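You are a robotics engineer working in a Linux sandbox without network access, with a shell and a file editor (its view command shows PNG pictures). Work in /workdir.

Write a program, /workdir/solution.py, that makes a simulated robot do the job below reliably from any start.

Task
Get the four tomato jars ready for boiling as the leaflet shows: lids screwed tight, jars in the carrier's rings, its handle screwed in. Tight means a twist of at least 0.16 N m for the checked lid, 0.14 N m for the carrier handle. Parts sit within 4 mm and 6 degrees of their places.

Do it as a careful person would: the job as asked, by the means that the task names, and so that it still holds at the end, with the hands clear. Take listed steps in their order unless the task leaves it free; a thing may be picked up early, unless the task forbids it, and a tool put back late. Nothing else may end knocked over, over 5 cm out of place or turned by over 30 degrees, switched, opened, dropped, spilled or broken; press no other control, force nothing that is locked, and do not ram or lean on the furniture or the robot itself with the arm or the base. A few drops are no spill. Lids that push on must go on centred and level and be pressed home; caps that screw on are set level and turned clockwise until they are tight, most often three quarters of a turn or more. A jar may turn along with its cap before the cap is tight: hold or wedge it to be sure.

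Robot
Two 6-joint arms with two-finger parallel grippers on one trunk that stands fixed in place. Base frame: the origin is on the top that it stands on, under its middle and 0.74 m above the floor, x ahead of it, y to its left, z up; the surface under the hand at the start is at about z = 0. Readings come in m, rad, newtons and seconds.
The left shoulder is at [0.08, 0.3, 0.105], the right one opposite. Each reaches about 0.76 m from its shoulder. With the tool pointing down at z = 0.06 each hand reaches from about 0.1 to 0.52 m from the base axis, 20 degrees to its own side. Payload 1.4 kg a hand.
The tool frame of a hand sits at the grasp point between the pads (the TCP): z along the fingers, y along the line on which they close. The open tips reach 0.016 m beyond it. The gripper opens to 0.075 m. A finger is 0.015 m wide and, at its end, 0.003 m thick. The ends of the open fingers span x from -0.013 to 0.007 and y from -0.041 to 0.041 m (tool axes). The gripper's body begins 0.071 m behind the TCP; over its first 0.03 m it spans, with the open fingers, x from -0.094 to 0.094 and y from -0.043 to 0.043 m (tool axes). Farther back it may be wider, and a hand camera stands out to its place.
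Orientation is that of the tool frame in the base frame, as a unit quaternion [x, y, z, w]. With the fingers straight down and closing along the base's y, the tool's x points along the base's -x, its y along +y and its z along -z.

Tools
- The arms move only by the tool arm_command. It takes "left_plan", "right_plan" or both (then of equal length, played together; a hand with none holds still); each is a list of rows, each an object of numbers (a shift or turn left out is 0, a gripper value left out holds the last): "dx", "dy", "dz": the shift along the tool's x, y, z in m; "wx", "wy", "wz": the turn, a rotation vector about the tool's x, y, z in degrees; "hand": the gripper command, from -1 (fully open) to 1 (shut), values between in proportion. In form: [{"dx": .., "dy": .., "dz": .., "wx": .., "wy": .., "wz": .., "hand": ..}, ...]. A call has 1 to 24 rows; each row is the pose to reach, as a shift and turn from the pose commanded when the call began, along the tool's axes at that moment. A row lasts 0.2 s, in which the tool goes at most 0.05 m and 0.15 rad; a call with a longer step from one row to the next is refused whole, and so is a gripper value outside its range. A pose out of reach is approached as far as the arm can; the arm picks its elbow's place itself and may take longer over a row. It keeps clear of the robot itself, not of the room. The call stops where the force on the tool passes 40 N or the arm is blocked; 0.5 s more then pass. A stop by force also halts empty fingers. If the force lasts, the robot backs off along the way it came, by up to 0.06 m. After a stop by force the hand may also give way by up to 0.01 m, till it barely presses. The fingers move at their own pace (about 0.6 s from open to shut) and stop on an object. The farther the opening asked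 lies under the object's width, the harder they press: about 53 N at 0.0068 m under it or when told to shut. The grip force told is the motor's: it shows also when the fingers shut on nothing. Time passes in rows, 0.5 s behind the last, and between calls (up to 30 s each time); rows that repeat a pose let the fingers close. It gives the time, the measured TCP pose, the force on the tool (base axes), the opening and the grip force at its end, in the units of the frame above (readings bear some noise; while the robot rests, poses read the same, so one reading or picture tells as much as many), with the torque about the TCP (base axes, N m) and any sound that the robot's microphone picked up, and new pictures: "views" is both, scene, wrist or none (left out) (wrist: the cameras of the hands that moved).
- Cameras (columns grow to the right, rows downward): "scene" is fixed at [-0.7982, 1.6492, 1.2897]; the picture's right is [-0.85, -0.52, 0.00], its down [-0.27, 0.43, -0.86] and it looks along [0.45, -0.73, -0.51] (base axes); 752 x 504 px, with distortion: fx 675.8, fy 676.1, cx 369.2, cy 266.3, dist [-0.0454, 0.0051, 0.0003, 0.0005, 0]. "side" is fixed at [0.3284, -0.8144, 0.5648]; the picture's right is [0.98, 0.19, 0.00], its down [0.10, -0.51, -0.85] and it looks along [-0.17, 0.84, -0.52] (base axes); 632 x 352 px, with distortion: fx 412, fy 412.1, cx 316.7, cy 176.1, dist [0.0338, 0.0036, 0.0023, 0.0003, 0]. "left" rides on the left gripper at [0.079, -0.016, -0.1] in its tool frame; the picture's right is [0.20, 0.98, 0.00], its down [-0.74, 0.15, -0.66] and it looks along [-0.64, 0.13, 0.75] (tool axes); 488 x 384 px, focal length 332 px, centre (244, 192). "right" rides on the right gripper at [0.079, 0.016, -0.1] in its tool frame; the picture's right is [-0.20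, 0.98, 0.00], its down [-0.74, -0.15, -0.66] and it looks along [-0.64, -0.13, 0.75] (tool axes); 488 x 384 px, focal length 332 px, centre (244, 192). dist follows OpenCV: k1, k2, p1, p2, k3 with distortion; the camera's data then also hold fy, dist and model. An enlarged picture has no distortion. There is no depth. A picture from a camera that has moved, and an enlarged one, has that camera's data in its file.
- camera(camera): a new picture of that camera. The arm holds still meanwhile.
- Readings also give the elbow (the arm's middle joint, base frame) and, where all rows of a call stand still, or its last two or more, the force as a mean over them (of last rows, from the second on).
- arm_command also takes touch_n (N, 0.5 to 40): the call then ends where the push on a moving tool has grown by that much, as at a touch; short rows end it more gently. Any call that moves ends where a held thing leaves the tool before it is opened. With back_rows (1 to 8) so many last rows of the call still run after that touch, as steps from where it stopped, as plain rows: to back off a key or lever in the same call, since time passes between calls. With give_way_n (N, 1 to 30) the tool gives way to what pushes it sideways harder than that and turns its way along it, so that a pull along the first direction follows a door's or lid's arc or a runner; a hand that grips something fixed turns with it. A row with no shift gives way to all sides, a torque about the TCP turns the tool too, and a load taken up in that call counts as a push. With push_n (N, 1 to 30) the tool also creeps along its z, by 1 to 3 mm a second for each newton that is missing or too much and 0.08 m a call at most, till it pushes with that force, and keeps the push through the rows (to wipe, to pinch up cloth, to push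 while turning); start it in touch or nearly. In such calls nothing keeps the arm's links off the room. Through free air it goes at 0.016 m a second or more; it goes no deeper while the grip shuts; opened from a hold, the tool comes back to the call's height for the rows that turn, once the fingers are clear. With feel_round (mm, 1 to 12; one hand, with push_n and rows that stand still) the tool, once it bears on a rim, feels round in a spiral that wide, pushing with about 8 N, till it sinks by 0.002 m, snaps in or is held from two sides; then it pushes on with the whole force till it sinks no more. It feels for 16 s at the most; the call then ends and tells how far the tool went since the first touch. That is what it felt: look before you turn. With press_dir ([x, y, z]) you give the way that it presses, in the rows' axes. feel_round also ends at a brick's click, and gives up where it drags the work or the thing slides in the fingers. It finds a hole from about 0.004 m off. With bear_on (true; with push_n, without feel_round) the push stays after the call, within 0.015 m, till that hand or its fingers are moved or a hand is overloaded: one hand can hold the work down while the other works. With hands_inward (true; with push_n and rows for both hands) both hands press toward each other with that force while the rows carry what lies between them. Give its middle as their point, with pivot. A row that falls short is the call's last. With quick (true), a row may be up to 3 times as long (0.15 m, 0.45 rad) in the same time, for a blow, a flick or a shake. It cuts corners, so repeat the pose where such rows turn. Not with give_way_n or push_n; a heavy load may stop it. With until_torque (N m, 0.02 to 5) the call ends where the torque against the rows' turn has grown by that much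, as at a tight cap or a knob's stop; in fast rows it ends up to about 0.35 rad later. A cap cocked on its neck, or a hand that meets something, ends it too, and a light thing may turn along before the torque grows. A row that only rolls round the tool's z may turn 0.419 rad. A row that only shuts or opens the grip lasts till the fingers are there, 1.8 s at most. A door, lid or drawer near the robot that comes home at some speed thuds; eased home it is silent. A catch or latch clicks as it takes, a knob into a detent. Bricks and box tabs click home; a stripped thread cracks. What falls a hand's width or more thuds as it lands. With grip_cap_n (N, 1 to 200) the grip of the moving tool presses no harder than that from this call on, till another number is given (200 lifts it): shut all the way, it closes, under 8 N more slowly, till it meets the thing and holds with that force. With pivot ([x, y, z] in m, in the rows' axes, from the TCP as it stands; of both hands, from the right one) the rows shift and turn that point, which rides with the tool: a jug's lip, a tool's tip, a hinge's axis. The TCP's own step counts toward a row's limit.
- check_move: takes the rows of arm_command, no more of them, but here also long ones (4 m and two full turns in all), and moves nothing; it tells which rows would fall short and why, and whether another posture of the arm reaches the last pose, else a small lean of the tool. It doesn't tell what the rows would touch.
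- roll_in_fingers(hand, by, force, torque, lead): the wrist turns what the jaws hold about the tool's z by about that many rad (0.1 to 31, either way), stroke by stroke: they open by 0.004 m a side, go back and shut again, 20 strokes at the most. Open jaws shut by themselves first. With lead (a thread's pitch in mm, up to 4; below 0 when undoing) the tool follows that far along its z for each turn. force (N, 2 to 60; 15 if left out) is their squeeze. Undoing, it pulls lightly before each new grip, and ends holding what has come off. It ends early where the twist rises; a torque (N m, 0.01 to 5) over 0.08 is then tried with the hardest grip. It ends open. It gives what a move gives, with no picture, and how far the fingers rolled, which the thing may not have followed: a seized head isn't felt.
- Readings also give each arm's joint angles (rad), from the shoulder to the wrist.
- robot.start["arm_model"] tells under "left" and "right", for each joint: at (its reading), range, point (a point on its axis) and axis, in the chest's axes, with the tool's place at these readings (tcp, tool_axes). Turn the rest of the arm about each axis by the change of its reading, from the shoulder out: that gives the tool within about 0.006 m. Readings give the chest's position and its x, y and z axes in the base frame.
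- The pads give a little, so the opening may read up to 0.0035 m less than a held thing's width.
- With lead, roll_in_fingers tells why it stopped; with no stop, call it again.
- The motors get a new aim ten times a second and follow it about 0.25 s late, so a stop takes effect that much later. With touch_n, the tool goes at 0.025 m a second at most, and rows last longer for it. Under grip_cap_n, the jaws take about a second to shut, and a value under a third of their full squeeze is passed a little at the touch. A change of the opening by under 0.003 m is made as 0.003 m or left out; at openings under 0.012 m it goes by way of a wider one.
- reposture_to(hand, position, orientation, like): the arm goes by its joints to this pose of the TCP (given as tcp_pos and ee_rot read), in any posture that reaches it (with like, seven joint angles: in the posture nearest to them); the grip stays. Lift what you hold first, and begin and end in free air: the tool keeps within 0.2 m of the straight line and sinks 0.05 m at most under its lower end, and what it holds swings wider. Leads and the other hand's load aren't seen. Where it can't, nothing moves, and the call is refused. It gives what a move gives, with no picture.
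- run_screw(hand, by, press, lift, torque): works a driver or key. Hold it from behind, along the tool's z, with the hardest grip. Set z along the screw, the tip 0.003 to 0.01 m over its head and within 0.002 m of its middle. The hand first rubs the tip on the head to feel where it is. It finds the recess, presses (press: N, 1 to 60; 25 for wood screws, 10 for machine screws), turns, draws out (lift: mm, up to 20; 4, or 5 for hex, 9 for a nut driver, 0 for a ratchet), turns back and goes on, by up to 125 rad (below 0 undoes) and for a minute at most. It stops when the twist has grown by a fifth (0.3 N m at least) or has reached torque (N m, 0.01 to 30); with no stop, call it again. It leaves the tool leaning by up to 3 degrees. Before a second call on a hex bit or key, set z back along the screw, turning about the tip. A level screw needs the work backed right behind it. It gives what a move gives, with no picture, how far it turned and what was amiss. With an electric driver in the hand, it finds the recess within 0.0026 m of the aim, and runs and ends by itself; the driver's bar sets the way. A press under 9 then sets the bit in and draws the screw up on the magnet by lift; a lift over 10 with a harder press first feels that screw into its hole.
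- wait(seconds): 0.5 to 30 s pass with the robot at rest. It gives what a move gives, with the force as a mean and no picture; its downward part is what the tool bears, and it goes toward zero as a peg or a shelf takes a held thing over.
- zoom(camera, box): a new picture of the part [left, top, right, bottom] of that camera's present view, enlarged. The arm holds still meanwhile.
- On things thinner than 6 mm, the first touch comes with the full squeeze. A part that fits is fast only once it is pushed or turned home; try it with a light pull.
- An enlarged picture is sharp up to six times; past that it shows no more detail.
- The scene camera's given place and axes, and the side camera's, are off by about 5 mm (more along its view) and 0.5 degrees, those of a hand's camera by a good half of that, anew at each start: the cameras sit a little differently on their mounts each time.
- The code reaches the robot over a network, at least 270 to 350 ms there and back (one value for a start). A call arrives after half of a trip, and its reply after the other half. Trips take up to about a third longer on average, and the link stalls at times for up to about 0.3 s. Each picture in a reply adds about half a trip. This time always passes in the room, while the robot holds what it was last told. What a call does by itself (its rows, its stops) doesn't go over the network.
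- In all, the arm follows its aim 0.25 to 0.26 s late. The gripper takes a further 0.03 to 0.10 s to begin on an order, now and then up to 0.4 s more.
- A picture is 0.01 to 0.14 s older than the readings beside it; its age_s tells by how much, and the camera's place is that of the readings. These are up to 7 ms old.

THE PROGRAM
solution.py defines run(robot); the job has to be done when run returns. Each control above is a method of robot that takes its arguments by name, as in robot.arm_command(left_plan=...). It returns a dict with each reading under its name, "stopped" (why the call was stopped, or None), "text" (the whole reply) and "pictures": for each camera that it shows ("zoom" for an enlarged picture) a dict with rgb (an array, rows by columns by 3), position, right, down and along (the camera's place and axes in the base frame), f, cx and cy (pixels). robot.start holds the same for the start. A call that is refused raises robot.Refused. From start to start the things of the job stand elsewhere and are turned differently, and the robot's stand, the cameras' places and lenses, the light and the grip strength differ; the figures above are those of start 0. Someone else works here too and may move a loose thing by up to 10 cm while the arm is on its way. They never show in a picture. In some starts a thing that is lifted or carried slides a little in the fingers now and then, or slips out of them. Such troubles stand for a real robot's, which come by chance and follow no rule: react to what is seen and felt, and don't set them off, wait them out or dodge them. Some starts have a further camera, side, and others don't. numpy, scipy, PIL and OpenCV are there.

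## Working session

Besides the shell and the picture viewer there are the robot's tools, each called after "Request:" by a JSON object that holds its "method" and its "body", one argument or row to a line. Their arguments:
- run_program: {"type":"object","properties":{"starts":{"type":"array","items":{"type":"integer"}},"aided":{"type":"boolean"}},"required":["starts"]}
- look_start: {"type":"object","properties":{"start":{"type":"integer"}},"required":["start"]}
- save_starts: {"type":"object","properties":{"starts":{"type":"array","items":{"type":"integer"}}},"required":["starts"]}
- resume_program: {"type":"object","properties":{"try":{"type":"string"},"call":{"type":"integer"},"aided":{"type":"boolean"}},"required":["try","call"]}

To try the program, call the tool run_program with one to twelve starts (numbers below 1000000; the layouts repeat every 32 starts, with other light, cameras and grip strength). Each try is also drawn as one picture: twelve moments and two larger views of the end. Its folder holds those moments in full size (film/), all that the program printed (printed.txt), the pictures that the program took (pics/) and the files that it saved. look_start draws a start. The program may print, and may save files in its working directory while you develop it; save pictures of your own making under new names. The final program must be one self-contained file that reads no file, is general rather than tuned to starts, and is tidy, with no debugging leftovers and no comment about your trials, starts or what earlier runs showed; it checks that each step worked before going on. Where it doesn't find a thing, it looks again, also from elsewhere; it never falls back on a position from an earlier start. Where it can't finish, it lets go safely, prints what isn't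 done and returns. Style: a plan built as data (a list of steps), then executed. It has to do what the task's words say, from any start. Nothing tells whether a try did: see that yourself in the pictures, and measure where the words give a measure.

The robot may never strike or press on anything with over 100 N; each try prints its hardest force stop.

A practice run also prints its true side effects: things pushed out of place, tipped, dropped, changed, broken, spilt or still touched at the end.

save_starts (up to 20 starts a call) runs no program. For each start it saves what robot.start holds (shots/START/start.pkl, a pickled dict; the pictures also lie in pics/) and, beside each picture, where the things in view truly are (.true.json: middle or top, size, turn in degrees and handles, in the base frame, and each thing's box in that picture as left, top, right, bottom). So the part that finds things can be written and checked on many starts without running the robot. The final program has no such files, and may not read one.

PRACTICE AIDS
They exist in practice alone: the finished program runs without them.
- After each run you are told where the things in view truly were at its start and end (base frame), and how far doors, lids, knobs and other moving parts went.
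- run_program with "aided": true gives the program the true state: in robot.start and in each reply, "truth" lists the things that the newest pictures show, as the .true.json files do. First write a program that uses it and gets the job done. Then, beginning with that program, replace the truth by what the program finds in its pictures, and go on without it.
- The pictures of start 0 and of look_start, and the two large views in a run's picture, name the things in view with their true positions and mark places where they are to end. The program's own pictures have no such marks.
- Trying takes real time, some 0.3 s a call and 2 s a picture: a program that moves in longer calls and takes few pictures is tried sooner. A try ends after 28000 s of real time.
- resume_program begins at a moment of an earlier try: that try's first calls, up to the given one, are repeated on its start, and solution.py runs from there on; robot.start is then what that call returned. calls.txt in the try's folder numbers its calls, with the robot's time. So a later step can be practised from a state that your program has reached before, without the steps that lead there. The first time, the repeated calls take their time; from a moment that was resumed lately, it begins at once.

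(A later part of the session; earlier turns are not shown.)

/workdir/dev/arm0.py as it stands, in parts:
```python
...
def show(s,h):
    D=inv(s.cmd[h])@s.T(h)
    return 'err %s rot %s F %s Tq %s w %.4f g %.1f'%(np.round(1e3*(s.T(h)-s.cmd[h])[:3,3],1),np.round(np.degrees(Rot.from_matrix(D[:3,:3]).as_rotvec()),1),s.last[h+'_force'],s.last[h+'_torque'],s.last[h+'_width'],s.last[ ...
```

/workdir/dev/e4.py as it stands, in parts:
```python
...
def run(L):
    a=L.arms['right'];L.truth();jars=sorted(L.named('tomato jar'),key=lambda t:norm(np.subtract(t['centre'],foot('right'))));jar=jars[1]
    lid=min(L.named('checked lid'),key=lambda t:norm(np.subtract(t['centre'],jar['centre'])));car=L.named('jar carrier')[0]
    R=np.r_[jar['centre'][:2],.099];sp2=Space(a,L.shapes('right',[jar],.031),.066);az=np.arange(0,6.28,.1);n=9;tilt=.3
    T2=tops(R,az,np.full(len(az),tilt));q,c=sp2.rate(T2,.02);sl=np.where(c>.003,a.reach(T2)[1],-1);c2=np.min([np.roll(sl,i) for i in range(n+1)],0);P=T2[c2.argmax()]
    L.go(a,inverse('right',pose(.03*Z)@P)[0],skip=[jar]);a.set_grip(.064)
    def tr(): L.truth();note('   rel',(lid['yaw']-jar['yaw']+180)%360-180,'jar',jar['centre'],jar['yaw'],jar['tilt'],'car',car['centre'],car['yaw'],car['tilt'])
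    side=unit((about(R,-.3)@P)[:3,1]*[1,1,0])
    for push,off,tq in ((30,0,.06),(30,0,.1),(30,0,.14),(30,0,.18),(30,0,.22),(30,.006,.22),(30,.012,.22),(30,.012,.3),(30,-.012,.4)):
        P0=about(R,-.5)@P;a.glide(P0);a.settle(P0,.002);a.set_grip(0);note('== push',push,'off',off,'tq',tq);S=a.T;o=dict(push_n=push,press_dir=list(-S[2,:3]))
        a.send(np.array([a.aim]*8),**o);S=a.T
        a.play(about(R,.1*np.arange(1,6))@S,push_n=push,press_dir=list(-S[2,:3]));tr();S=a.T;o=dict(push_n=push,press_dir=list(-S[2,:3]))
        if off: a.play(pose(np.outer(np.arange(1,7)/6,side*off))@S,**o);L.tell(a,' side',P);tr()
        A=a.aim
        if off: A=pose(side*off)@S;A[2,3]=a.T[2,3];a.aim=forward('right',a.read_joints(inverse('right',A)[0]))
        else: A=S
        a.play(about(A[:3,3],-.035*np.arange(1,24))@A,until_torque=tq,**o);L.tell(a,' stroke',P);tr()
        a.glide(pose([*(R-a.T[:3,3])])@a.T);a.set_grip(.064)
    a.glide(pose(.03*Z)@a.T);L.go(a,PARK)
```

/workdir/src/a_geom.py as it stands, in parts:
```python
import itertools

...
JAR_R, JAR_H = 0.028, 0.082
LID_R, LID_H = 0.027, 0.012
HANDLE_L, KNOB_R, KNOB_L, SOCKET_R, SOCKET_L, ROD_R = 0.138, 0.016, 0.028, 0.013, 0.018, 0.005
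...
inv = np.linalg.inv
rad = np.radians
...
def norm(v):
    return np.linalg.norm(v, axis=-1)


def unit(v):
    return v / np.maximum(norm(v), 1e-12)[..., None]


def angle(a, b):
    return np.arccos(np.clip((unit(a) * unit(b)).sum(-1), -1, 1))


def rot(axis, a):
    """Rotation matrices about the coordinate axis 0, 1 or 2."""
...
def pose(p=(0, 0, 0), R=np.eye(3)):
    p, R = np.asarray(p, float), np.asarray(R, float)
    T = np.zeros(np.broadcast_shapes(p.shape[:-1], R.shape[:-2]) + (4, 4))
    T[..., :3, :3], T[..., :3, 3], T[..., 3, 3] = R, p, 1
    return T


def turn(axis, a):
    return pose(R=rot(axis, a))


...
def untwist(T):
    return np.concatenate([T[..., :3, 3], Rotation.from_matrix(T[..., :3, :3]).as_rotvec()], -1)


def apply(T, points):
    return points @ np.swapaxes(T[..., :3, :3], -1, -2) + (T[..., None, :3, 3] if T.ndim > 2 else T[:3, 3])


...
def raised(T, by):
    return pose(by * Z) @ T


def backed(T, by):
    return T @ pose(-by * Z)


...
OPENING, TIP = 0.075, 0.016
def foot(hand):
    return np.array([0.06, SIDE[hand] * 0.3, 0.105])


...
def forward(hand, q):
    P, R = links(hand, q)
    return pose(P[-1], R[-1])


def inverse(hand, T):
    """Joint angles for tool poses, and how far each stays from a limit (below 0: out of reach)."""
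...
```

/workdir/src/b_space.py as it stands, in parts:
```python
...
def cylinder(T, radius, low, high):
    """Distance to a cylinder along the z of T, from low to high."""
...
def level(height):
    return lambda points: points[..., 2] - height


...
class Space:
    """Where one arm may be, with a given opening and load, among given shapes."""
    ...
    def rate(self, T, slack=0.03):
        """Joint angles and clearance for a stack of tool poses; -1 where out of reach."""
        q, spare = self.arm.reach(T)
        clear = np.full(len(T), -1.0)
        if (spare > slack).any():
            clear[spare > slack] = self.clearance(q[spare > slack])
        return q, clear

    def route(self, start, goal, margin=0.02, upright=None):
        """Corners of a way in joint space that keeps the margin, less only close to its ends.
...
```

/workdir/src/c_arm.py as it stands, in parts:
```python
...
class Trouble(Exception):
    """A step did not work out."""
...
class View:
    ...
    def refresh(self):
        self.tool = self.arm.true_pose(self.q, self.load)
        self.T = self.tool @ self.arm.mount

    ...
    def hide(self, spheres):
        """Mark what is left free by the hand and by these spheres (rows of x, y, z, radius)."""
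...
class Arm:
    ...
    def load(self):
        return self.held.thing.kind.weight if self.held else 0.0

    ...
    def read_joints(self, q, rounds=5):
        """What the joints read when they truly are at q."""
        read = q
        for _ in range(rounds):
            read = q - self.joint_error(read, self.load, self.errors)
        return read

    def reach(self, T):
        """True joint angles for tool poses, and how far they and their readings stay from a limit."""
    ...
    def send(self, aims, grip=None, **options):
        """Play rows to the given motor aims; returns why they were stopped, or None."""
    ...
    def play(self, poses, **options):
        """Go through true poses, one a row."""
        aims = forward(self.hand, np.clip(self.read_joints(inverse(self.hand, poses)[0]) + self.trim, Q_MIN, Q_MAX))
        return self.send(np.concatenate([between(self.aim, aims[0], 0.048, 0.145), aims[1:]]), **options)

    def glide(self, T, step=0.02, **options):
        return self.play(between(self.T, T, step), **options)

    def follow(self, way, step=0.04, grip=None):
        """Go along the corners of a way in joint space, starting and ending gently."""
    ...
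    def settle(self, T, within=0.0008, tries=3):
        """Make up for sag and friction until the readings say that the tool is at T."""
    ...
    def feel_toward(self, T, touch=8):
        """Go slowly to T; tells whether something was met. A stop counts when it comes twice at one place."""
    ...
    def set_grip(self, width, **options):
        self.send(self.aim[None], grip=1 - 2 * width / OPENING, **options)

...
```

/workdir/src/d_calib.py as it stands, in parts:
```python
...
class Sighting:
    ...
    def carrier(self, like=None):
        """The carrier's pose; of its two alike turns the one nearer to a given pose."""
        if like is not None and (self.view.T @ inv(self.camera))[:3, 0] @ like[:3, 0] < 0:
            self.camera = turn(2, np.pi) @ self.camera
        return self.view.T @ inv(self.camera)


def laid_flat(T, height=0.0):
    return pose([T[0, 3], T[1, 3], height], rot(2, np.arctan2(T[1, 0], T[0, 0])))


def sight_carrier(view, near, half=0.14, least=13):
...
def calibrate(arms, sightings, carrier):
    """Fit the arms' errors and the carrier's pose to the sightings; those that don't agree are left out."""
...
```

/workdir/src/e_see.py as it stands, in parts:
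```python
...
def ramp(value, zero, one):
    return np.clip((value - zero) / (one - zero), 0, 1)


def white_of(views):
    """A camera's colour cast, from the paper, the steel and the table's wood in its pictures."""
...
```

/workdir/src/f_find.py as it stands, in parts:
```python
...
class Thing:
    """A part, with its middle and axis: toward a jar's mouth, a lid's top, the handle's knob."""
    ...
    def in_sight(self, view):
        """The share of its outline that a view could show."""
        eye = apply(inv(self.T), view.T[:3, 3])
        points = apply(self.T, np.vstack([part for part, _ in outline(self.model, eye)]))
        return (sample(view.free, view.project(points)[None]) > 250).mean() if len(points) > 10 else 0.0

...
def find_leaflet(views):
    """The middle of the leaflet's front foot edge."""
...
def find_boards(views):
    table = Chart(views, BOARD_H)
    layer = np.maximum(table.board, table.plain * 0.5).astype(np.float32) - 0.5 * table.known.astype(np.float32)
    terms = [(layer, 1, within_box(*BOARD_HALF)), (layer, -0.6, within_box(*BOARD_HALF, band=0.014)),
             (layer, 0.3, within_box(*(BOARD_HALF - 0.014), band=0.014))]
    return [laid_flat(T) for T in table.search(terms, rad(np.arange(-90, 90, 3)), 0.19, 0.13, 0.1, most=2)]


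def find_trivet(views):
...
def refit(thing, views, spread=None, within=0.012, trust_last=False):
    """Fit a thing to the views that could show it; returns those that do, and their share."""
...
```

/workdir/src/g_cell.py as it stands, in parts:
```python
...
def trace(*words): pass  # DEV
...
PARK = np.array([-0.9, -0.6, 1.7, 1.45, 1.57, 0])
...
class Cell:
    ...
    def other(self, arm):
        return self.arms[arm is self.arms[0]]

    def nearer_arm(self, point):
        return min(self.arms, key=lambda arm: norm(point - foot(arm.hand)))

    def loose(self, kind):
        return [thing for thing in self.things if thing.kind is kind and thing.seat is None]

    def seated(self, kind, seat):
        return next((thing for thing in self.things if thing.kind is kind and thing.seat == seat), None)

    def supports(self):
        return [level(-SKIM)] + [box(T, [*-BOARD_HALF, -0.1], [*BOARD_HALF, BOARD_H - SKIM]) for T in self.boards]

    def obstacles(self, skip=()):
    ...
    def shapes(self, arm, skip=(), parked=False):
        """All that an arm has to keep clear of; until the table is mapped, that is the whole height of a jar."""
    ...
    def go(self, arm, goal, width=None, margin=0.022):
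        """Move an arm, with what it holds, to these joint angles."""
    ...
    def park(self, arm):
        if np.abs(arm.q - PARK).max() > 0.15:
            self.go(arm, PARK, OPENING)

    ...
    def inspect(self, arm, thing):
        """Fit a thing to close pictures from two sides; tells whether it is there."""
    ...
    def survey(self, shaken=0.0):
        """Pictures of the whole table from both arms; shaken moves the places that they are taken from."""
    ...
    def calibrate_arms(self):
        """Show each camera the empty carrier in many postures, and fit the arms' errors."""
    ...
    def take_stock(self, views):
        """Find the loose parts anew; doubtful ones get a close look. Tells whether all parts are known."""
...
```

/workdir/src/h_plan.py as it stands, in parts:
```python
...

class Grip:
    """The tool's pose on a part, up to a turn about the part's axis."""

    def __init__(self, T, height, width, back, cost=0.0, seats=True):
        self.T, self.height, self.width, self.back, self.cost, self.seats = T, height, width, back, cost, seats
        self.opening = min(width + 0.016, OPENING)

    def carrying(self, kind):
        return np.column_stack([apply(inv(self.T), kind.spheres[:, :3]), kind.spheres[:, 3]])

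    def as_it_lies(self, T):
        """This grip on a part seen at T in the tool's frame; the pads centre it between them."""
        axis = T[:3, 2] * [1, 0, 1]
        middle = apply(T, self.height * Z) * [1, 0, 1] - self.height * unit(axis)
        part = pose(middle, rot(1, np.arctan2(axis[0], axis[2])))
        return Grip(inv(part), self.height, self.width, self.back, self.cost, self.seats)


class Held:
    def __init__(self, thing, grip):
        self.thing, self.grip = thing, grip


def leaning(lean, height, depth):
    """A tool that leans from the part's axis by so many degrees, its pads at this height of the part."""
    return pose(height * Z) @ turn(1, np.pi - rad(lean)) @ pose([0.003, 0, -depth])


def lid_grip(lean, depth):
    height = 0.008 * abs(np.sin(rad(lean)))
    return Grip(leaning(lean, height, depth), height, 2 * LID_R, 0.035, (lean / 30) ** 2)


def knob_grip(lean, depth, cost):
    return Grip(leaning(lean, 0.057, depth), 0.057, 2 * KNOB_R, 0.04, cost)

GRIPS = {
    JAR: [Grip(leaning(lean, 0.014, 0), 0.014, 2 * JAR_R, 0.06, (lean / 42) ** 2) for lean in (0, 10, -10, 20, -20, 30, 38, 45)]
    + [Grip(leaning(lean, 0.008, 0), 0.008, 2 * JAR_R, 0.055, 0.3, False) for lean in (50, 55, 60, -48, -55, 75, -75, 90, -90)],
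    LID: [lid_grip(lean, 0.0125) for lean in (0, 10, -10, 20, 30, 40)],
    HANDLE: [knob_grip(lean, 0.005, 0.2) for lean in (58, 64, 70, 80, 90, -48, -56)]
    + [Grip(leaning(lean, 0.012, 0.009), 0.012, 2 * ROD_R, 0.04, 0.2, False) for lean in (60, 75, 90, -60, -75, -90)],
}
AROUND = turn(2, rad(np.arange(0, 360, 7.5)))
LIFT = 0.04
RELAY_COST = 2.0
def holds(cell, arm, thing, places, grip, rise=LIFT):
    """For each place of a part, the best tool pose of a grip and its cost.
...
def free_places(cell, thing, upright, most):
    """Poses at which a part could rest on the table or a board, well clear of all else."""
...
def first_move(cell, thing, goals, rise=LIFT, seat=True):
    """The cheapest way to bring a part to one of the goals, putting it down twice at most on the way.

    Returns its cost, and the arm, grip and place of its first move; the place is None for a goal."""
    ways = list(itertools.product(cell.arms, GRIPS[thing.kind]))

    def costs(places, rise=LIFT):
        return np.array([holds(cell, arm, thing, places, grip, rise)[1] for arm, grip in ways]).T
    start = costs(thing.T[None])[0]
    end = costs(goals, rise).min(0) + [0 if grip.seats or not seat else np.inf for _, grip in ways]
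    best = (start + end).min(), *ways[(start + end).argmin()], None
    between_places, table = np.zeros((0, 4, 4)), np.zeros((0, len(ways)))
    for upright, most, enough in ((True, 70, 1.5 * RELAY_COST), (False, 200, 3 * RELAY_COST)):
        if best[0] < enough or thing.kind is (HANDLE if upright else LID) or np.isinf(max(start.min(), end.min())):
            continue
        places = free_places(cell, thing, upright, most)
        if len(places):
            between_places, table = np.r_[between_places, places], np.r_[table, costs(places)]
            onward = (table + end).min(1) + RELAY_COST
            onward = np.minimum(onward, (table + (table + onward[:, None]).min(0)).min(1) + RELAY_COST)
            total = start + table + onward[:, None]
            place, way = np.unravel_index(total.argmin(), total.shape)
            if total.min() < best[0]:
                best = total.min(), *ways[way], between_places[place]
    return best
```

```bash
cd /workdir/src && cat > i_skill.py <<'E'
from h_plan import *  # DEV
# ---------------------------------------------------------------------------
# Picking up, setting down and screwing
# ---------------------------------------------------------------------------


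def best_hold(cell, arm, thing, places, grip, rise=LIFT):
    """The best of these places for a grip, and the tool's pose there."""
    T, cost = holds(cell, arm, thing, places, grip, rise)
    if np.isinf(cost.min()):
        raise Trouble(f"the {arm.hand} arm has no room for the {thing.kind.name}")
    return places[cost.argmin()], T[cost.argmin()]


def same_hold(T, place, grip):
    """The tool's pose for a grip on a part at this place that is turned most like T."""
    options = place @ turn(2, rad(np.arange(0, 360, 0.25))) @ grip.T
    return options[norm((options - T)[:, :3, :3].reshape(-1, 9)).argmin()]


def room_above(cell, arm, T, rise):
    """A pose straight above T for the loaded hand: by rise at least, and above the jars if the arm can."""
    poses = raised(T, np.arange(rise, max(rise, 0.17 - T[2, 3]) + 0.005, 0.01)[:, None])
    space = Space(arm, cell.shapes(arm), arm.width, arm.held.grip.carrying(arm.held.thing.kind))
    return poses[max(np.cumprod(space.rate(poses, 0.06)[1] > 0.004).sum() - 1, 0)]


def close_fingers(arm, grip, name):
    arm.set_grip(0)
    trace("closed", arm)  # DEV
    if not -0.005 < arm.width - grip.width < 0.002:
        arm.set_grip(grip.opening)
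        raise Trouble(f"the fingers did not close on the {name} as they should")


def pick_up(cell, arm, thing, grip):
    name = thing.kind.name
    T = best_hold(cell, arm, thing, thing.T[None], grip)[1]
    cell.park(cell.other(arm))
    cell.go(arm, inverse(arm.hand, backed(T, grip.back))[0], grip.opening)
    view = cell.view(arm, thing.at, thing.kind.half + 0.03)
    if thing.in_sight(view) > 0.5:
        if view not in refit(thing, thing.views + [view], within=0.006, trust_last=True)[0]:
            raise Trouble(f"the {name} is no longer where it was")
        T = same_hold(T, thing.T, grip)
        trace("last look", thing)  # DEV
    arm.settle(backed(T, grip.back), 0.002)
    met = arm.feel_toward(T, 9)
    if not met or norm((arm.T - T)[:3, 3]) < 0.004:
        arm.settle(T)
    trace("at grip", arm, T)  # DEV
    cell.misses.append(T)
    if norm((arm.T - T)[:3, 3]) > 0.004:
        raise Trouble(f"the fingers met something on their way to the {name}")
    close_fingers(arm, grip, name)
    cell.misses.pop()
    arm.held = Held(thing, grip.as_it_lies(inv(arm.T) @ thing.T))
    if arm.glide(room_above(cell, arm, arm.T, LIFT), 0.015):
        raise Trouble(f"the {name} did not come up")


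def look_in_hand(cell, arm, base=None):
    """Measure anew how the held part sits in the fingers, and where the part below it is, as far as they show."""
    thing, grip = arm.held.thing, arm.held.grip
    view = cell.view(arm)
    thing.T = view.tool @ inv(grip.T)
    if thing.kind is not HANDLE and thing.in_sight(view) > 0.4:
        tilt = 0.12 if thing.kind is LID else 0.01
        if not refit(thing, [view], [0.004, 0.004, tilt, tilt], 0.01, True)[0]:
            raise Trouble(f"the {thing.kind.name} has shifted in the fingers")
        arm.held.grip = grip.as_it_lies(inv(view.tool) @ thing.T)
    trace("in hand", thing, untwist(grip.T @ inv(arm.held.grip.T)) * [1e3, 1e3, 1e3, 57, 57, 57])  # DEV
    if base is not None:
        view.hide(np.column_stack([apply(thing.T, np.r_[thing.kind.spheres[:, :3], [0 * Z]]), np.r_[thing.kind.spheres[:, 3], 0.012]]))
        if base.in_sight(view) > 0.35:
            if not refit(base, [view], [0.003, 0.0005, 0.002, 0.002], 0.006, True)[0]:
                raise Trouble(f"the {base.kind.name} is no longer where it was")
            trace("base", base)  # DEV


def bring_over(cell, arm, places, rise, hover, base=None):
    """Bring the held part to hover over the best of these places, which go with the base; returns the tool's goal."""
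    thing = arm.held.thing
    for _ in range(3):
        grip, was = arm.held.grip, base and base.at
        place, T = best_hold(cell, arm, thing, places, grip, rise)
        cell.go(arm, inverse(arm.hand, room_above(cell, arm, T, rise))[0])
        look_in_hand(cell, arm, base)
        if base is not None:
            places = place = pose((base.at - was) * [1, 1, 0]) @ place[None]
        if angle(grip.T[2, :3], arm.held.grip.T[2, :3]) < 0.06:
            break
    T = same_hold(T, place.reshape(4, 4), arm.held.grip)
    arm.settle(raised(T, arm.T[2, 3] - T[2, 3]), 0.002, 2)
    if arm.glide(raised(T, hover), 0.012, **({"touch_n": 10} if rise > LIFT else {})):
        raise Trouble(f"the {thing.kind.name} met something on its way down")
    arm.settle(raised(T, hover), 0.0006, 4)
    trace("hover", arm, raised(T, hover))  # DEV
    return T


def pressing(arm, force):
    return {"push_n": force, "press_dir": [float(v) for v in -arm.T[2, :3]]}


def let_go(arm):
    thing, grip = arm.held.thing, arm.held.grip
    thing.T, thing.views, arm.held = arm.T @ inv(grip.T), [], None
    arm.set_grip(grip.opening)
    arm.aim = arm.read
    arm.glide(backed(thing.T @ grip.T, grip.back), 0.015)
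    return thing


def put_down(cell, arm, places):
    """Put the held part on the best of these free places."""
    T = bring_over(cell, arm, places, LIFT, 0.012)
    met = arm.feel_toward(raised(T, -0.018))
    trace("down", arm, T, met)  # DEV
    if not met or arm.T[2, 3] - T[2, 3] > 0.012:
        cell.misses.append(T)
        raise Trouble(f"the {arm.held.thing.kind.name} did not come to rest where it should")
    let_go(arm)


def put_home(cell, arm, place, rise, rim, base=None):
    """Lower the held part into its seat; rim is how much higher it stands when it has missed."""
    T = bring_over(cell, arm, place[None], rise, rim + 0.007, base)
    arm.feel_toward(raised(T, -0.012))
    trace("down", arm, T)  # DEV
    if arm.T[2, 3] - T[2, 3] > 0.4 * rim:
        arm.send(np.array([arm.aim] * 3), feel_round=6, **pressing(arm, 8))
        trace("felt", arm, T, arm.reply["text"])  # DEV
    if arm.T[2, 3] - T[2, 3] > 0.4 * rim:
        raise Trouble(f"the {arm.held.thing.kind.name} did not go into its place")
    return T


def fetch(cell, thing, goals, rise=LIFT, seat=True):
    """Take a part in such a grip that it can be brought to a goal, after putting it down as often as that needs."""
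    for _ in range(5):
        arm = first_move(cell, thing, goals, rise, seat)[1] if thing.views else cell.nearer_arm(thing.at)
        if not cell.inspect(arm, thing):
            raise Trouble(f"the {thing.kind.name} is no longer where it was")
        cost, arm, grip, place = first_move(cell, thing, goals, rise, seat)
        trace("plan", thing, round(cost, 2), arm.hand, GRIPS[thing.kind].index(grip), None if place is None else (place[:3, 3], place[:3, 2]))  # DEV
        if np.isinf(cost):
            break
        pick_up(cell, arm, thing, grip)
        if place is None:
            return arm
        put_down(cell, arm, place[None])
    raise Trouble(f"found no way to bring the {thing.kind.name} to its place")


def about(point, angles):
    """Turns about the upright axis through a point."""
    return pose(point) @ turn(2, angles) @ pose(-point)


def best_stroke(cell, thing, grips):
    """The arm, grip, first tool pose and length (rad) of the handiest clockwise stroke on an upright part."""
    best = np.inf, None
    for arm, grip in itertools.product(cell.arms, grips):
        T = pose(thing.at) @ turn(2, -np.arange(64) * np.pi / 32) @ grip.T
        space = Space(arm, cell.shapes(arm, [other for other in cell.things if other.seat == thing.seat], True), grip.opening)
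        clear = np.minimum(space.rate(raised(T, -0.005), 0.04)[1], space.rate(backed(T, grip.back), 0.02)[1])
        ahead = clear[(np.arange(64)[:, None] + np.arange(23)) % 64]
        steps = np.cumprod(ahead > 0.004, 1).sum(1) - 1
        cost = np.where(steps > 3, 46 / np.maximum(steps, 1), np.inf) + grip.cost + ramp(ahead, 0.012, 0.004).mean(1)
        if cost.min() < best[0]:
            best = cost.min(), (arm, grip, T[cost.argmin()], steps[cost.argmin()] * np.pi / 32)
    if best[1] is None:
        raise Trouble(f"no arm has room to turn the {thing.kind.name}")
    return best[1]


def stroke(arm, grip, length, push, torque):
    """Press the gripped part down and turn it clockwise; returns how far, and whether the torque ended it."""
    arm.send(np.array([arm.aim] * (3 + push // 7)), **pressing(arm, push))
    start = arm.T
    angles = np.linspace(0, -length, int(np.ceil(abs(length) / 0.1)) + 1)[1:]
    stopped = arm.play(about((start @ inv(grip.T))[:3, 3], angles) @ start, until_torque=torque, **pressing(arm, push))
    turned = start[:3, :3] @ arm.T[:3, :3].T
    trace("stroke", arm, round(float(np.degrees(np.arctan2(turned[1, 0], turned[0, 0])))), stopped and stopped[:60])  # DEV
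    return np.arctan2(turned[1, 0], turned[0, 0]), bool(stopped) and "torque" in stopped


def tighten(cell, thing, grips, push, torque):
    """Screw a part down stroke by stroke, until two strokes running end on the torque."""
    arm, grip, first, length = best_stroke(cell, thing, grips)
    trace("strokes", arm.hand, grips.index(grip), round(float(np.degrees(length))))  # DEV
    cell.park(cell.other(arm))
    cell.go(arm, inverse(arm.hand, backed(first, grip.back))[0], grip.opening)
    arm.settle(backed(first, grip.back), 0.002)
    if arm.feel_toward(first, 9) and norm((arm.T - first)[:3, 3]) > 0.005:
        raise Trouble(f"the fingers met something on their way to the {thing.kind.name}")
    resisted, total = False, 0.0
    while not thing.tight and total < 8 * np.pi:
        arm.settle(first, 0.001)
        close_fingers(arm, grip, thing.kind.name)
        turned, stopped = stroke(arm, grip, length, push if thing.turned > 1.0 else min(push, 12), torque)
        thing.tight = resisted and stopped and turned < 0.3
        thing.turned, total, resisted = thing.turned + turned, total + max(turned, 0.3), stopped
        arm.send(raised(arm.aim, 0.0002 * push)[None], grip=1 - 2 * (grip.width + 0.011) / OPENING)
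        arm.aim = arm.read
        arm.play(about(thing.at, np.linspace(-turned, -turned * thing.tight, int(turned * (not thing.tight) / 0.135) + 2)) @ first)
    arm.glide(backed(arm.T, grip.back), 0.015)
    if not thing.tight:
        raise Trouble(f"the {thing.kind.name} turns on and on")
E
cat > j_main.py <<'E'
from i_skill import *  # DEV
# ---------------------------------------------------------------------------
# The steps of the job
# ---------------------------------------------------------------------------

JAR_Z = PLATE_H + JAR_H / 2
LID_SET_Z, LID_TIGHT_Z = 0.091, 0.087
HANDLE_SET_Z = PLATE_H + HANDLE_L / 2 + 0.004
STUD = "stud"
LID_TURN_GRIPS = [Grip(leaning(lean, 0.002, 0.0105), 0.002, 2 * LID_R, 0.025, (lean / 22) ** 2) for lean in (0, 8, -8, 15, 22, 30, 38)]
KNOB_TURN_GRIPS = [Grip(leaning(lean, 0.058, 0.004), 0.058, 2 * KNOB_R, 0.03, (lean / 30) ** 2) for lean in (0, 10, 20, 30, 40, 50)]


def ring_place(cell, seat, height):
    return pose(apply(cell.carrier, cell.rings[seat]) + height * Z)


def map_table(cell):
    """Find the carrier, calibrate both arms on it, and find all else."""
    for arm in cell.arms:
        if arm.T[2, 3] < 0.15:
            arm.follow([arm.q, arm.q - [0, 0.35, 0, 0, 0, 0]])
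    views = cell.survey(0.0 if cell.carrier is None else 0.12)
    sightings = list(filter(None, (sight_carrier(view, [0.3, 0], 0.28) for view in views if view.q[0] > 0)))
    if not sightings:
        cell.shaken = True
        raise Trouble("did not find the carrier")
    guess = laid_flat(max(sightings, key=lambda sighting: sighting.holes.sum()).carrier())
    cell.carrier, cell.sightings = calibrate(cell.arms, sightings, guess)
    cell.calibrate_arms()
    for arm in cell.arms:
        arm.white = white_of([view for view in views if view.arm is arm])
    for view in views:
        view.refresh()
    cell.leaflet = find_leaflet(views)
    if cell.leaflet is None:
        raise Trouble("did not find the leaflet")
    cell.boards, cell.trivets = find_boards(views), find_trivet(views)
    find_parts(cell, views)
    jars = np.mean([jar.at for jar in cell.loose(JAR)] or [Y], 0)
    cell.rings = RINGS[np.argsort(-norm(apply(cell.carrier, RINGS) - foot(cell.nearer_arm(jars).hand)))]


def find_parts(cell, views):
    """Find the loose parts in these pictures; while some are missing, in new ones from other places."""
    cell.mapped = False
    for shaken in (0.12, 0.2):
        if cell.take_stock(views):
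            break
        views = cell.survey(shaken)
    else:
        cell.take_stock(views)
    cell.mapped = True


def choose(cell, kind, goal, rise=LIFT):
    """The loose part to take next: of those that are easy to bring, the one nearest to the carrier."""
    things = sorted(cell.loose(kind), key=lambda thing: norm(thing.at - cell.carrier[:3, 3]))
    if not things:
        raise Trouble(f"did not find a loose {kind.name}")
    costs = []
    for thing in things[:len(things) * (len(things) > 1)]:
        costs.append(first_move(cell, thing, goal[None], rise)[0])
        if costs[-1] < (2.5 if norm(thing.at - cell.carrier[:3, 3]) < 0.16 else 1) * RELAY_COST:
            return thing
    return things[np.argmin(costs or [0])]


def confirm(cell, arm, thing, place, seat, level_within, height_within):
    """Look whether a part that was let go sits upright in its place."""
    thing.T, thing.seat = place, seat
    there = cell.inspect(arm, thing)
    off = thing.at - place[:3, 3]
    trace("confirm", thing, there, off * 1e3)  # DEV
    if not (there and norm(off[:2]) < level_within and abs(off[2]) < height_within and angle(thing.T[:3, 2], Z) < 0.1):
        thing.seat = None
        raise Trouble(f"the {thing.kind.name} does not sit in its place")
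    thing.T = pose([*thing.at[:2], place[2, 3]])


def seat_jar(cell, seat):
    place = ring_place(cell, seat, JAR_Z)
    arm = fetch(cell, choose(cell, JAR, place), place[None], 0.04)
    put_home(cell, arm, place, LIFT, RING_TOP - PLATE_H)
    confirm(cell, arm, let_go(arm), place, seat, 0.004, 0.008)


def set_lid(cell, seat):
    jar = cell.seated(JAR, seat)
    arm = fetch(cell, choose(cell, LID, pose([*jar.at[:2], LID_SET_Z])), pose([*jar.at[:2], LID_SET_Z])[None])
    put_home(cell, arm, pose([*jar.at[:2], LID_SET_Z]), LIFT, 0.006, jar)
    confirm(cell, arm, let_go(arm), pose([*jar.at[:2], LID_SET_Z]), seat, 0.004, 0.004)


def tighten_lid(cell, seat):
    lid = cell.seated(LID, seat)
    lid.T = pose([*lid.at[:2], LID_TIGHT_Z])
    tighten(cell, lid, LID_TURN_GRIPS, 30, 0.22)


def set_handle(cell, seat):
    place, rise = pose(cell.carrier[:3, 3] + HANDLE_SET_Z * Z), 0.095
    arm = fetch(cell, choose(cell, HANDLE, place, rise), place[None], rise)
    put_home(cell, arm, place, rise, 0.01)
    handle = let_go(arm)
    handle.T, handle.seat = place, seat


def tighten_handle(cell, seat):
    tighten(cell, cell.seated(HANDLE, seat), KNOB_TURN_GRIPS, 6, 0.22)


def clear_hands(cell):
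    """Put down what is held, and draw both arms back."""
    for arm in cell.arms:
        if arm.held:
            thing = arm.held.thing
            arm.glide(room_above(cell, arm, arm.T, LIFT), 0.015)
            put_down(cell, arm, np.concatenate([free_places(cell, thing, upright, 150) for upright in (True, False)
                                                if thing.kind is not (HANDLE if upright else LID)]))
        elif arm.T[2, 3] < 0.16:
            arm.set_grip(OPENING)
            ways = np.array([backed(arm.T, 0.05), backed(arm.T, 0.025), raised(arm.T, 0.03), arm.T])
            arm.glide(ways[np.argmax(arm.reach(ways)[1] > 0.01)], 0.015)
    for arm in cell.arms:
        cell.park(arm)


def recover(cell):
    clear_hands(cell)
    if cell.rings is not None:
        cell.mapped = False
        find_parts(cell, cell.survey())


class Step:
    def __init__(self, name, act, done, *args):
        self.name, self.act, self.done, self.args = name, act, done, args
        self.tries = 0


def make_plan():
    def placed(kind):
        return lambda cell, seat: cell.seated(kind, seat) is not None

    def tight(kind):
        return lambda cell, seat: placed(kind)(cell, seat) and cell.seated(kind, seat).tight
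    plan = [Step("find the carrier and the parts", map_table, lambda cell: cell.rings is not None)]
    plan += [Step(f"stand jar {k + 1} in its ring", seat_jar, placed(JAR), k) for k in range(4)]
    for k in range(4):
        plan += [Step(f"set lid {k + 1} on its jar", set_lid, placed(LID), k),
                 Step(f"screw lid {k + 1} tight", tighten_lid, tight(LID), k)]
    return plan + [Step("set the handle on its stud", set_handle, placed(HANDLE), STUD),
                   Step("screw the handle tight", tighten_handle, tight(HANDLE), STUD)]


def carry_out(cell, plan):
    """Do the first step that is not done, again and again; returns the steps that remain."""
    while True:
        remaining = [step for step in plan if not step.done(cell, *step.args)]
        if not remaining or remaining[0].tries == 5:
            return remaining
        step = remaining[0]
        step.tries += 1
        trace("STEP", step.name)  # DEV
        try:
            step.act(cell, *step.args)
        except Trouble as trouble:
            print(f"Trying to {step.name}: {trouble}.")
            trace("TROUBLE", trouble)  # DEV
            try:
                recover(cell)
            except Trouble as trouble:
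                print(f"While recovering: {trouble}.")
                trace("TROUBLE", trouble)  # DEV


def run(robot):
    cell = Cell(robot)
    remaining = carry_out(cell, make_plan())
    clear_hands(cell)
    print("Not done: " + "; ".join(step.name for step in remaining) if remaining else "All done.")
E
cd ../dev && cat > p1.py <<'E'
"""offline: plan all moves for the 32 layouts"""
import sys,json,pickle,time;sys.path[:0]=['/workdir/src']
from j_main import *
np.set_printoptions(precision=2,suppress=True,linewidth=190)
class R: pass
def make(s,seed=0):
    r=R();r.start=pickle.load(open(f'/workdir/shots/{s}/start.pkl','rb'));c=Cell(r);rng=np.random.default_rng(s+100*seed)
    th=json.load(open(f'/workdir/shots/{s}/pics/000_scene.true.json'))['things'];n=lambda k:[t for t in th if t['name']==k]
    flat=lambda t,d=0:pose([*t['centre'][:2],0],rot(2,rad(t['yaw']+d)))
    c.carrier=flat(n('jar carrier')[0]);lf=n('preserves leaflet');c.leaflet=pose([lf[0]['centre'][0]-.094,lf[0]['centre'][1],0]) if lf else pose([.5,.127,0])
    c.boards=[flat(t,90) for t in n('jar board')+n('lid board')];c.trivets=[pose([t['centre'][0]-.09,t['centre'][1],0]) for t in n('trivet base')];c.mapped=True
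    for k,name in ((LID,'checked lid'),(JAR,'tomato jar'),(HANDLE,'carrier handle')):
        for t in sorted(n(name),key=lambda t:t['tilt']):
            best=None
            for i in range(30):
                T=pose(t['centre'])@turn(2,rng.uniform(0,6.28))@turn(1,rad(t['tilt']));P=apply(T,k.spheres[:,:3]);d=min((sh(P)-k.spheres[:,3]).min() for sh in c.obstacles()+c.supports()+[cylinder(pose(foot(h)),.04,-.2,0) for h in SIDE])
                if best is None or d>best[0]: best=d,T
                if d>-.002: break
            c.things.append(Thing(k,best[1]))
    for a in c.arms: a.read=forward(a.hand,a.read_joints(PARK))
    c.rings=RINGS[np.argsort(-norm(apply(c.carrier,RINGS)-foot('left')))];return c
def move(c,t,goal,rise,log):
    for i in range(5):
        cost,arm,g,pl=first_move(c,t,goal[None],rise)
        if np.isinf(cost): log.append('NOPLAN%s'%t.at);return
        log[-1]+=f"{arm.hand[0]}{np.degrees(np.arctan2(g.T[0,2],-g.T[2,2])):.0f}{'' if pl is None else '^' if pl[2,2]>.8 else '_'}"+(f'({cost:.1f})' if pl is None and cost>1.6 else '')
        A=best_hold(c,arm,t,t.T[None],g)[1];q=lambda T:inverse(arm.hand,T)[0]
        if Space(arm,c.shapes(arm)+[level(.012)]).route(PARK,q(backed(A,g.back)),.022) is None: log[-1]+='!r0'
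        arm.held=Held(t,g);P=goal if pl is None else pl;r=rise if pl is None else LIFT;B=best_hold(c,arm,t,P[None],g,r)[1];arm.width=g.width
        if Space(arm,c.shapes(arm)+[level(.012)],g.width,g.carrying(t.kind)).route(q(room_above(c,arm,A,LIFT)),q(room_above(c,arm,B,r)),.022) is None: log[-1]+='!r1'
        arm.held=None;arm.width=OPENING;t.T=P
        if pl is None: return
def strokes(c,t,G):
    try: a,g,T,l=best_stroke(c,t,G);return f"/{a.hand[0]}{np.degrees(np.arctan2(g.T[0,2],-g.T[2,2])):.0f}:{np.degrees(l):.0f}"
    except Trouble: return '/NONE'
if __name__=='__main__':
  for s in eval(sys.argv[1]):
    c=make(s,int(sys.argv[2]));log=[];t0=time.time()
    for kind,z in ((JAR,JAR_Z),(LID,LID_SET_Z)):
        for k in range(4):
            g=ring_place(c,k,z);t=choose(c,kind,g);log.append('');move(c,t,g,LIFT,log);t.T=g;t.seat=k
            if kind is LID: t.T=ring_place(c,k,LID_TIGHT_Z);log[-1]+=strokes(c,t,LID_TURN_GRIPS)
        log.append('|')
    t=c.loose(HANDLE)[0];g=pose(c.carrier[:3,3]+HANDLE_SET_Z*Z);log.append('');move(c,t,g,.095,log);t.T=g;t.seat=STUD;log[-1]+=strokes(c,t,KNOB_TURN_GRIPS)
    print(s,' '.join(log),'%.0fs'%(time.time()-t0),flush=True)
E
(python3 p1.py "range(0,16)" 0 > /tmp/p1a.txt 2>&1 &  python3 p1.py "range(16,32)" 0 > /tmp/p1b.txt 2>&1; wait); cat /tmp/p1a.txt /tmp/p1b.txt | cut -c1-200
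```

```text
0 l20 l-10 l-10  NOPLAN[0.45 0.12 0.03] | r10/r8:124 l-10/l8:112 r0/l8:124 r-10/r8:124 | r-48/r20:118 6s
1 l0 l0 l0 l0 | l-10/l0:124 l10/l0:124 r-10/l0:124 r30(2.4)/l0:124 | r90/l10:124 6s
2 l60^r10 l10 l10  NOPLAN[0.15 0.29 0.03] | r10/r8:124 r20/l8:124 r0/l8:124 r-10/r8:124 |  NOPLAN[ 0.41 -0.13  0.02]/l20:124 20s
3 l0 l0 l0 l10 | l-10/l0:124 l0/l0:124 r-10/l0:124 r30(2.4)/l0:124 | l-48/l10:124 10s
4 l0 l0 l0 l45(3.3) | l10/l0:124 l30(2.6)/l0:124 r-10/l0:124 l30(3.1)/l0:124 | r-56/l10:124 22s
5 l10 l0 l0 l0 | l-10/l8:124 l0/l0:124 l30(2.6)/l0:124 r30(2.6)/l0:124 | r90/l10:124 10s
6 l10 l-10 l90_l45(2.7)  NOPLAN[0.15 0.29 0.03] | r10/l8:124 r0/l0:124 r-10/l0:124 r20/r8:124 | r90/l10:112 44s
7 r10 l-20 l-20 r-55^r0 | r0/r0:124 r0/r0:124 r0/r0:124  NOPLAN[ 0.16 -0.28  0.01]/r0:124 | r-56/r10:124 36s
8 l0 l0 l0 l0 | l10/l0:124 l0/l0:124 r-10/l0:124 r30(2.4)/l0:124 | r90/l10:124 5s
9 l10 l0 l0 l-48^l0 | l10/l8:124 l10/l0:124 l0/l0:124 r-10/l0:124 | r90_r90/l10:124 16s
10 l20 l10 l10 l45(3.2) | r-10/r15:124 r10/r8:124 r30(2.5)/l8:124 r10/l0:124 | r-56/l20:112 13s
11 l10 l0 l0 l0 | l-10/l8:124 l10/l0:124 r-10/l0:124 l20(2.0)/l0:124 | r-48/l10:124 5s
12 l10 l0 l10 l60^l10 | l10/l8:124 l0/l0:124 l0/l0:124 r30(2.4)/l0:124 | l-48/l10:124 13s
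13 l10 l0 l0 l-48^l0 | l-10/l8:124 l10/l8:124 r10/l0:124 r30(2.6)/l0:124 | r80/l10:118 14s
14 l45(3.1) l10 l10 l10 | r10/r8:124 r20/l8:124 r0/l8:124 r10/r8:124 | r80/l20:124 20s
15 l0 l0 l0 l0 | r10/l0:124 r0/l0:124 r20(1.6)/l0:124 r-10/l0:124 | r58/l10:124 6s
16 l10 l0 l0 l-48^l0 | l-10/l8:124 l-10/l8:124 r20(1.6)/l0:124 l10/l0:124 | l90/l10:118 13s
17 r-10 r10 l-10 l10 | r0/r0:124 r0/r0:124 r0/r0:124 r0/r0:124 | r80/r10:124 6s
18 l0 l0 l0 l0 | l0/l0:124 l10/l0:124 l20/l0:124 r30(2.6)/l0:124 | r90_r90/l10:124 8s
19 l20 l-10 l10 l10 | r0/r0:124 r0/r0:124 r0/r0:124 r0/r0:124 | r80/r10:124 6s
20 l20 l-10 l55^r0 l-90_l45(2.9) | r-10/r0:124 r0/r0:124 r0/r0:124 r0/r0:124 | r90_l90/r10:124 62s
21 l10 l0 l10 l90_l45(2.8) | r10/l8:124 r20(1.7)/l0:124 r20/l0:124 r-10/l0:124 | r-90_r90/l10:124 39s
22 l10 l0 l0 l10 | r10/l8:124 r0/l0:124 r-10/l0:124 r10/l0:124 | r-48/l10:124 6s
23 l-10 l10 l10 l10 | r0/r8:124 r-10/l8:124 r0/l8:124 r10/r8:124 | r90_r90/r20:124 8s
24 l0 l0 l0 l0 | l0/l0:124 l10/l0:124 l0/l0:124 r30(2.6)/l0:124 |  NOPLAN[ 0.47 -0.21  0.01]/l0:124 5s
25 l0 l0 l0 l-10 | l0/l0:124 l-10/l0:124 r-10/l0:124 l10/l0:124 | r90_r90/l10:124 8s
26 l0 l0 l0 l10 | l0/l0:124 r0/l0:124 r20/l0:124 r-10/r8:124 | r-56/l10:124 10s
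27 l0 l0 l0 l90_l45(3.0) | l0/l0:124 l-10/l0:124 l0/l0:124 r20/l0:124 | l-75_r90/l10:124 23s
28 l0 l0 l0 l-10 | l-10/l0:124 l0/l0:124 l10/l0:124 r30(2.5)/l0:124 | r90/l10:124 5s
29 l0 l60^l0 l-48^l0  NOPLAN[0.14 0.34 0.03] | l0/l0:124 r0/l0:124 r20/l0:124 r-10/l0:124 | r90_r90/l10:124 47s
30 l10 l10 l10 l-48^r10 | r-10/r8:124 r20(1.7)/l8:124 r10/l8:124 r-10/l0:124 | r-56/l20:124 14s
31 l-10 l-10 l10  NOPLAN[0.28 0.11 0.03] | r-10/r15:124 l10/l8:124 r10/l8:124 r-10/l0:124 | r-48/l20:118 6s
```

```bash
cd /workdir/src && python3 - <<'E'
s=open('h_plan.py').read()
a=s.index('class Grip:');b=s.index('AROUND =')
s=s[:a]+'''class Grip:
    """The tool's pose on a part, up to a turn about the part's axis, with its cost at any place and at a seat."""

    def __init__(self, lean, height, depth, width, back, cost=0.0, seat_cost=np.inf):
        self.T = pose(height * Z) @ turn(1, np.pi - rad(lean)) @ pose([0.003, 0, -depth])
        self.height, self.width, self.back, self.cost, self.seat_cost = height, width, back, cost, seat_cost
        self.opening = min(width + 0.016, OPENING)

    def carrying(self, kind):
        return np.column_stack([apply(inv(self.T), kind.spheres[:, :3]), kind.spheres[:, 3]])

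    def as_it_lies(self, T):
        """This grip on a part seen at T in the tool's frame; the pads centre it between them."""
        axis = T[:3, 2] * [1, 0, 1]
        middle = apply(T, self.height * Z) * [1, 0, 1] - self.height * unit(axis)
        grip = copy.copy(self)
        grip.T = inv(pose(middle, rot(1, np.arctan2(axis[0], axis[2]))))
        return grip


class Held:
    def __init__(self, thing, grip):
        self.thing, self.grip = thing, grip


GRIPS = {
    JAR: [Grip(lean, 0.014, 0, 2 * JAR_R, 0.06, abs(lean) / 200, (lean / 32) ** 2) for lean in (0, 10, -10, 20, -20, 30, 38, 45)]
    + [Grip(lean, 0.008, 0, 2 * JAR_R, 0.055, 0.25) for lean in (-35, 50, 55, 60, -48, -55)]
    + [Grip(sign * lean, 0, 0, 2 * JAR_R, 0.055, 0.1) for lean in (70, 90, 110, 125, 135) for sign in (1, -1)],
    LID: [Grip(lean, 0.008 * abs(np.sin(rad(lean))), 0.0125, 2 * LID_R, 0.035, (lean / 45) ** 2, (lean / 26) ** 2)
          for lean in (0, 10, -10, 20, -20, 30, -30, 40, -38)],
    HANDLE: [Grip(lean, 0.057, 0.005, 2 * KNOB_R, 0.04, 0.1, 0.0) for lean in (48, 56, 64, 72, 80, 90, -48, -56)]
    + [Grip(sign * lean, 0.012, 0.009, 2 * ROD_R, 0.04, 0.1) for lean in (55, 72, 90, 108, 125) for sign in (1, -1)],
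}
'''+s[b:]
s=s.replace('''    end = costs(goals, rise).min(0) + [0 if grip.seats or not seat else np.inf for _, grip in ways]
    best = (start + end).min(), *ways[(start + end).argmin()], None
''','''    end = costs(goals, rise).min(0) + [grip.seat_cost if seat else 0 for _, grip in ways]
    direct = start + end + 2 * RELAY_COST * (seat and thing.kind is JAR and not thing.upright)
    best = direct.min(), *ways[direct.argmin()], None
''')
open('h_plan.py','w').write(s)
s=open('j_main.py').read()
s=s.replace('Grip(leaning(lean, 0.002, 0.0105), 0.002, 2','Grip(lean, 0.002, 0.0105, 2').replace('Grip(leaning(lean, 0.058, 0.004), 0.058, 2','Grip(lean, 0.058, 0.004, 2')
open('j_main.py','w').write(s)
s=open('a_geom.py').read().replace('import itertools','import copy\nimport itertools');open('a_geom.py','w').write(s)
s=open('../dev/p1.py').read().replace("turn(2,rng.uniform(0,6.28))@","turn(2,rad(t['yaw']-90) if k is JAR and seed==0 else rng.uniform(0,6.28))@");open('../dev/p1.py','w').write(s)
E
cd ../dev; (python3 p1.py "[0,2,4,6,7,10,14]" 0 > /tmp/p1a.txt 2>&1 &  python3 p1.py "[20,21,24,27,29,31]" 0 > /tmp/p1b.txt 2>&1; wait); cat /tmp/p1a.txt /tmp/p1b.txt | cut -c1-200
```

```text
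0 r-55^r0 l-10 l-10 l0 | r10/r8:124 l-10/l8:112 r0/l8:124 r-10/r8:124 | r-48/r20:118 23s
2 r-35^r0 l10 l0  NOPLAN[0.15 0.29 0.03] | r10/r8:124 r20(1.7)/l8:124 r0/l8:124 r-10/r8:124 | r108_r90/l20:124 25s
4 l0 l0 l0 l-48^l0 | l10/l0:124 l30(2.9)/l0:124 r-10/l0:124 r-30(2.8)/l0:124 | r90/l10:124 15s
6 l10 l-48^r0 l0  NOPLAN[0.15 0.29 0.03] | r0/l8:124 r0/l0:124 r-10/l0:124 r20/r8:124 | r90/l10:112 31s
7 r10 l-20 l-20 r-55^r0 | r0/r0:124 r-20(1.7)/r0:124 r0/r0:124 r0/r0:124 | r-56/r10:124 37s
10 l20 l10 l0 l60^r-10 | r-10/r15:124 r10/r8:124 r-20(1.9)/l8:124 r10/l0:124 | r-56/l20:112 15s
14 l-55^l10 l0 l0 l10 | r10/r8:124 r20(1.7)/l8:124 r0/l8:124 r-10/r8:124 | r-56/l20:124 20s
20 l-48^r0 l-10 l10 l-48^r0 | r-10/r0:124 r0/r0:124 r0/r0:124 r0/r0:124 | r72/r10:124 28s
21 l10 l0 l0 l-55^l0 | r10/l8:124 r20(1.8)/l0:124 r20/l0:124 r-10/l0:124 | l-90_r90/l10:124 35s
24 l0 l0 l0 l0 | l0/l0:124 l10/l0:124 l0/l0:124 r30(2.9)/l0:124 | r108_r90/l0:124 10s
27 l0 l0 l0 l110_r45^l0 | l0/l0:124 l-10/l0:124 l0/l0:124 r20(1.7)/l0:124 | l108_r90/l10:124 27s
29 l0 l60^l0  NOPLAN[0.14 0.34 0.03]  NOPLAN[0.44 0.55 0.03] | l0/l0:124 r0/l0:124 r20(1.6)/l0:124 r-10/l0:124 | r90_r90/l10:124 34s
31 l-10 l0 l10  NOPLAN[0.28 0.11 0.03] | r-10/r15:124 l-10/l8:124 r0/l8:124 r-10/l0:124 | r90/l20:118 8s
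```

```bash
cd /workdir/dev && cat > p2.py <<'E'
from p1 import *
def why(c,t):
    for arm in c.arms:
        out=[]
        for g in GRIPS[t.kind]:
            T=t.T@AROUND@g.T;T=T[(T[:,2,2]<.1)&(abs(T[:,2,1])<.45)]
            if not len(T): continue
            sh=c.shapes(arm,[t],True);e=Space(arm,sh,g.opening);l=Space(arm,sh,g.width,g.carrying(t.kind))
            r=np.array([e.rate(T)[1],e.rate(backed(T,g.back))[1],l.rate(raised(T,.04))[1]]);i=(r[0]*2+r.min(0)+.01*r.sum(0)).argmax()
            if r[0,i]>-.5: out.append('%.0f:%s'%(np.degrees(np.arctan2(g.T[0,2],-g.T[2,2])),np.maximum(r[:,i]*1e3,-99).round().astype(int).tolist()))
        print('  ',arm.hand,*out)
for s,p in ((2,(.15,.29)),(6,(.15,.29)),(29,(.14,.34)),(29,(.44,.55)),(31,(.28,.11))):
    c=make(s);t=min(c.things,key=lambda t:norm(t.at[:2]-p));print(s,t.at,t.T[:3,2]);why(c,t)
E
python3 p2.py
```

```text
2 [0.15 0.29 0.03] [-1.   -0.02  0.  ]
   left 0:[-99, -99, -69] 10:[-81, -99, -44] 20:[-51, -32, -41] 30:[-42, -39, -43] 38:[-39, -42, -51] 45:[-36, -43, -51] 50:[-45, -46, -99] 55:[-51, -99, -99] 60:[-55, -99, -99] -48:[-36, -99, -99] -55:[-31, -99, -23] -70:[-25, -10, -21] -90:[-9, 5, -14] -110:[1, 29, -11] -125:[0, 25, -10] -135:[-12, -99, -10]
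   right -35:[-71, -99, -99] 60:[-80, -61, -99] -48:[-66, -71, -53] -55:[-48, -62, -36] 70:[-75, -69, -99] -70:[-48, -21, -99] 90:[-56, -46, -99]
6 [0.15 0.29 0.03] [-1.    0.07  0.  ]
   left 38:[-41, -36, -53] 45:[-38, -43, -99] 50:[-48, -53, -99] -70:[-30, -10, -26] -90:[-17, 5, -19] -110:[-6, 21, -16] -125:[-22, -16, -15] -135:[-30, -99, -24]
   right -70:[-51, -29, -99] 90:[-55, -48, -99]
29 [0.14 0.34 0.03] [ 1.   -0.02  0.  ]
   left 30:[-36, -99, -99] 38:[-28, -99, -99] 45:[-19, -99, -13] 50:[-14, -1, -15] 55:[-6, 8, -15] 60:[-13, 13, -15] 70:[2, 34, -4] 90:[-9, 14, -4] -90:[-44, -99, -30] 110:[-15, -13, -9] -110:[-39, -34, -45] 125:[-29, -99, -16] -125:[-38, -39, -47] 135:[-34, -99, -99] -135:[-42, -42, -51]
   right
29 [0.44 0.55 0.03] [-0.05 -1.    0.  ]
   left -10:[-49, -99, -16] 20:[-52, -42, -18] -20:[-28, -19, -5] 30:[-27, -8, 1] 38:[-14, -4, 5] 45:[-10, 1, 12] -35:[-5, 17, 28] 50:[-7, 11, 29] 55:[0, 4, 29] 60:[0, 14, 29] -48:[1, 36, 29] -55:[1, 33, 29] 70:[0, 36, 29] -70:[1, 36, 29] -90:[3, 36, 29] -110:[1, 36, 29]
   right
31 [0.28 0.11 0.03] [0.37 0.93 0.  ]
   left 10:[-84, -99, -44] 20:[-47, -48, -14] -20:[-38, -99, -99] 30:[-29, -45, -13] 38:[-18, -27, -14] 45:[-18, -16, -14] -35:[-12, -11, 15] 50:[-20, 2, -13] 55:[-17, 6, -9] 60:[-13, 9, -6] -48:[2, 1, 19] -55:[2, 11, 19] 70:[-4, 25, 10] -70:[1, 36, 19] 90:[0, 36, 19] -90:[0, 36, 19] 110:[-3, 27, 19] -110:[1, 36, 19] -125:[-2, 36, 19] -135:[-10, 29, 19]
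   right 90:[0, -99, -99] 110:[3, 36, 19] 125:[2, 34, 19] 135:[3, 29, 19]
```

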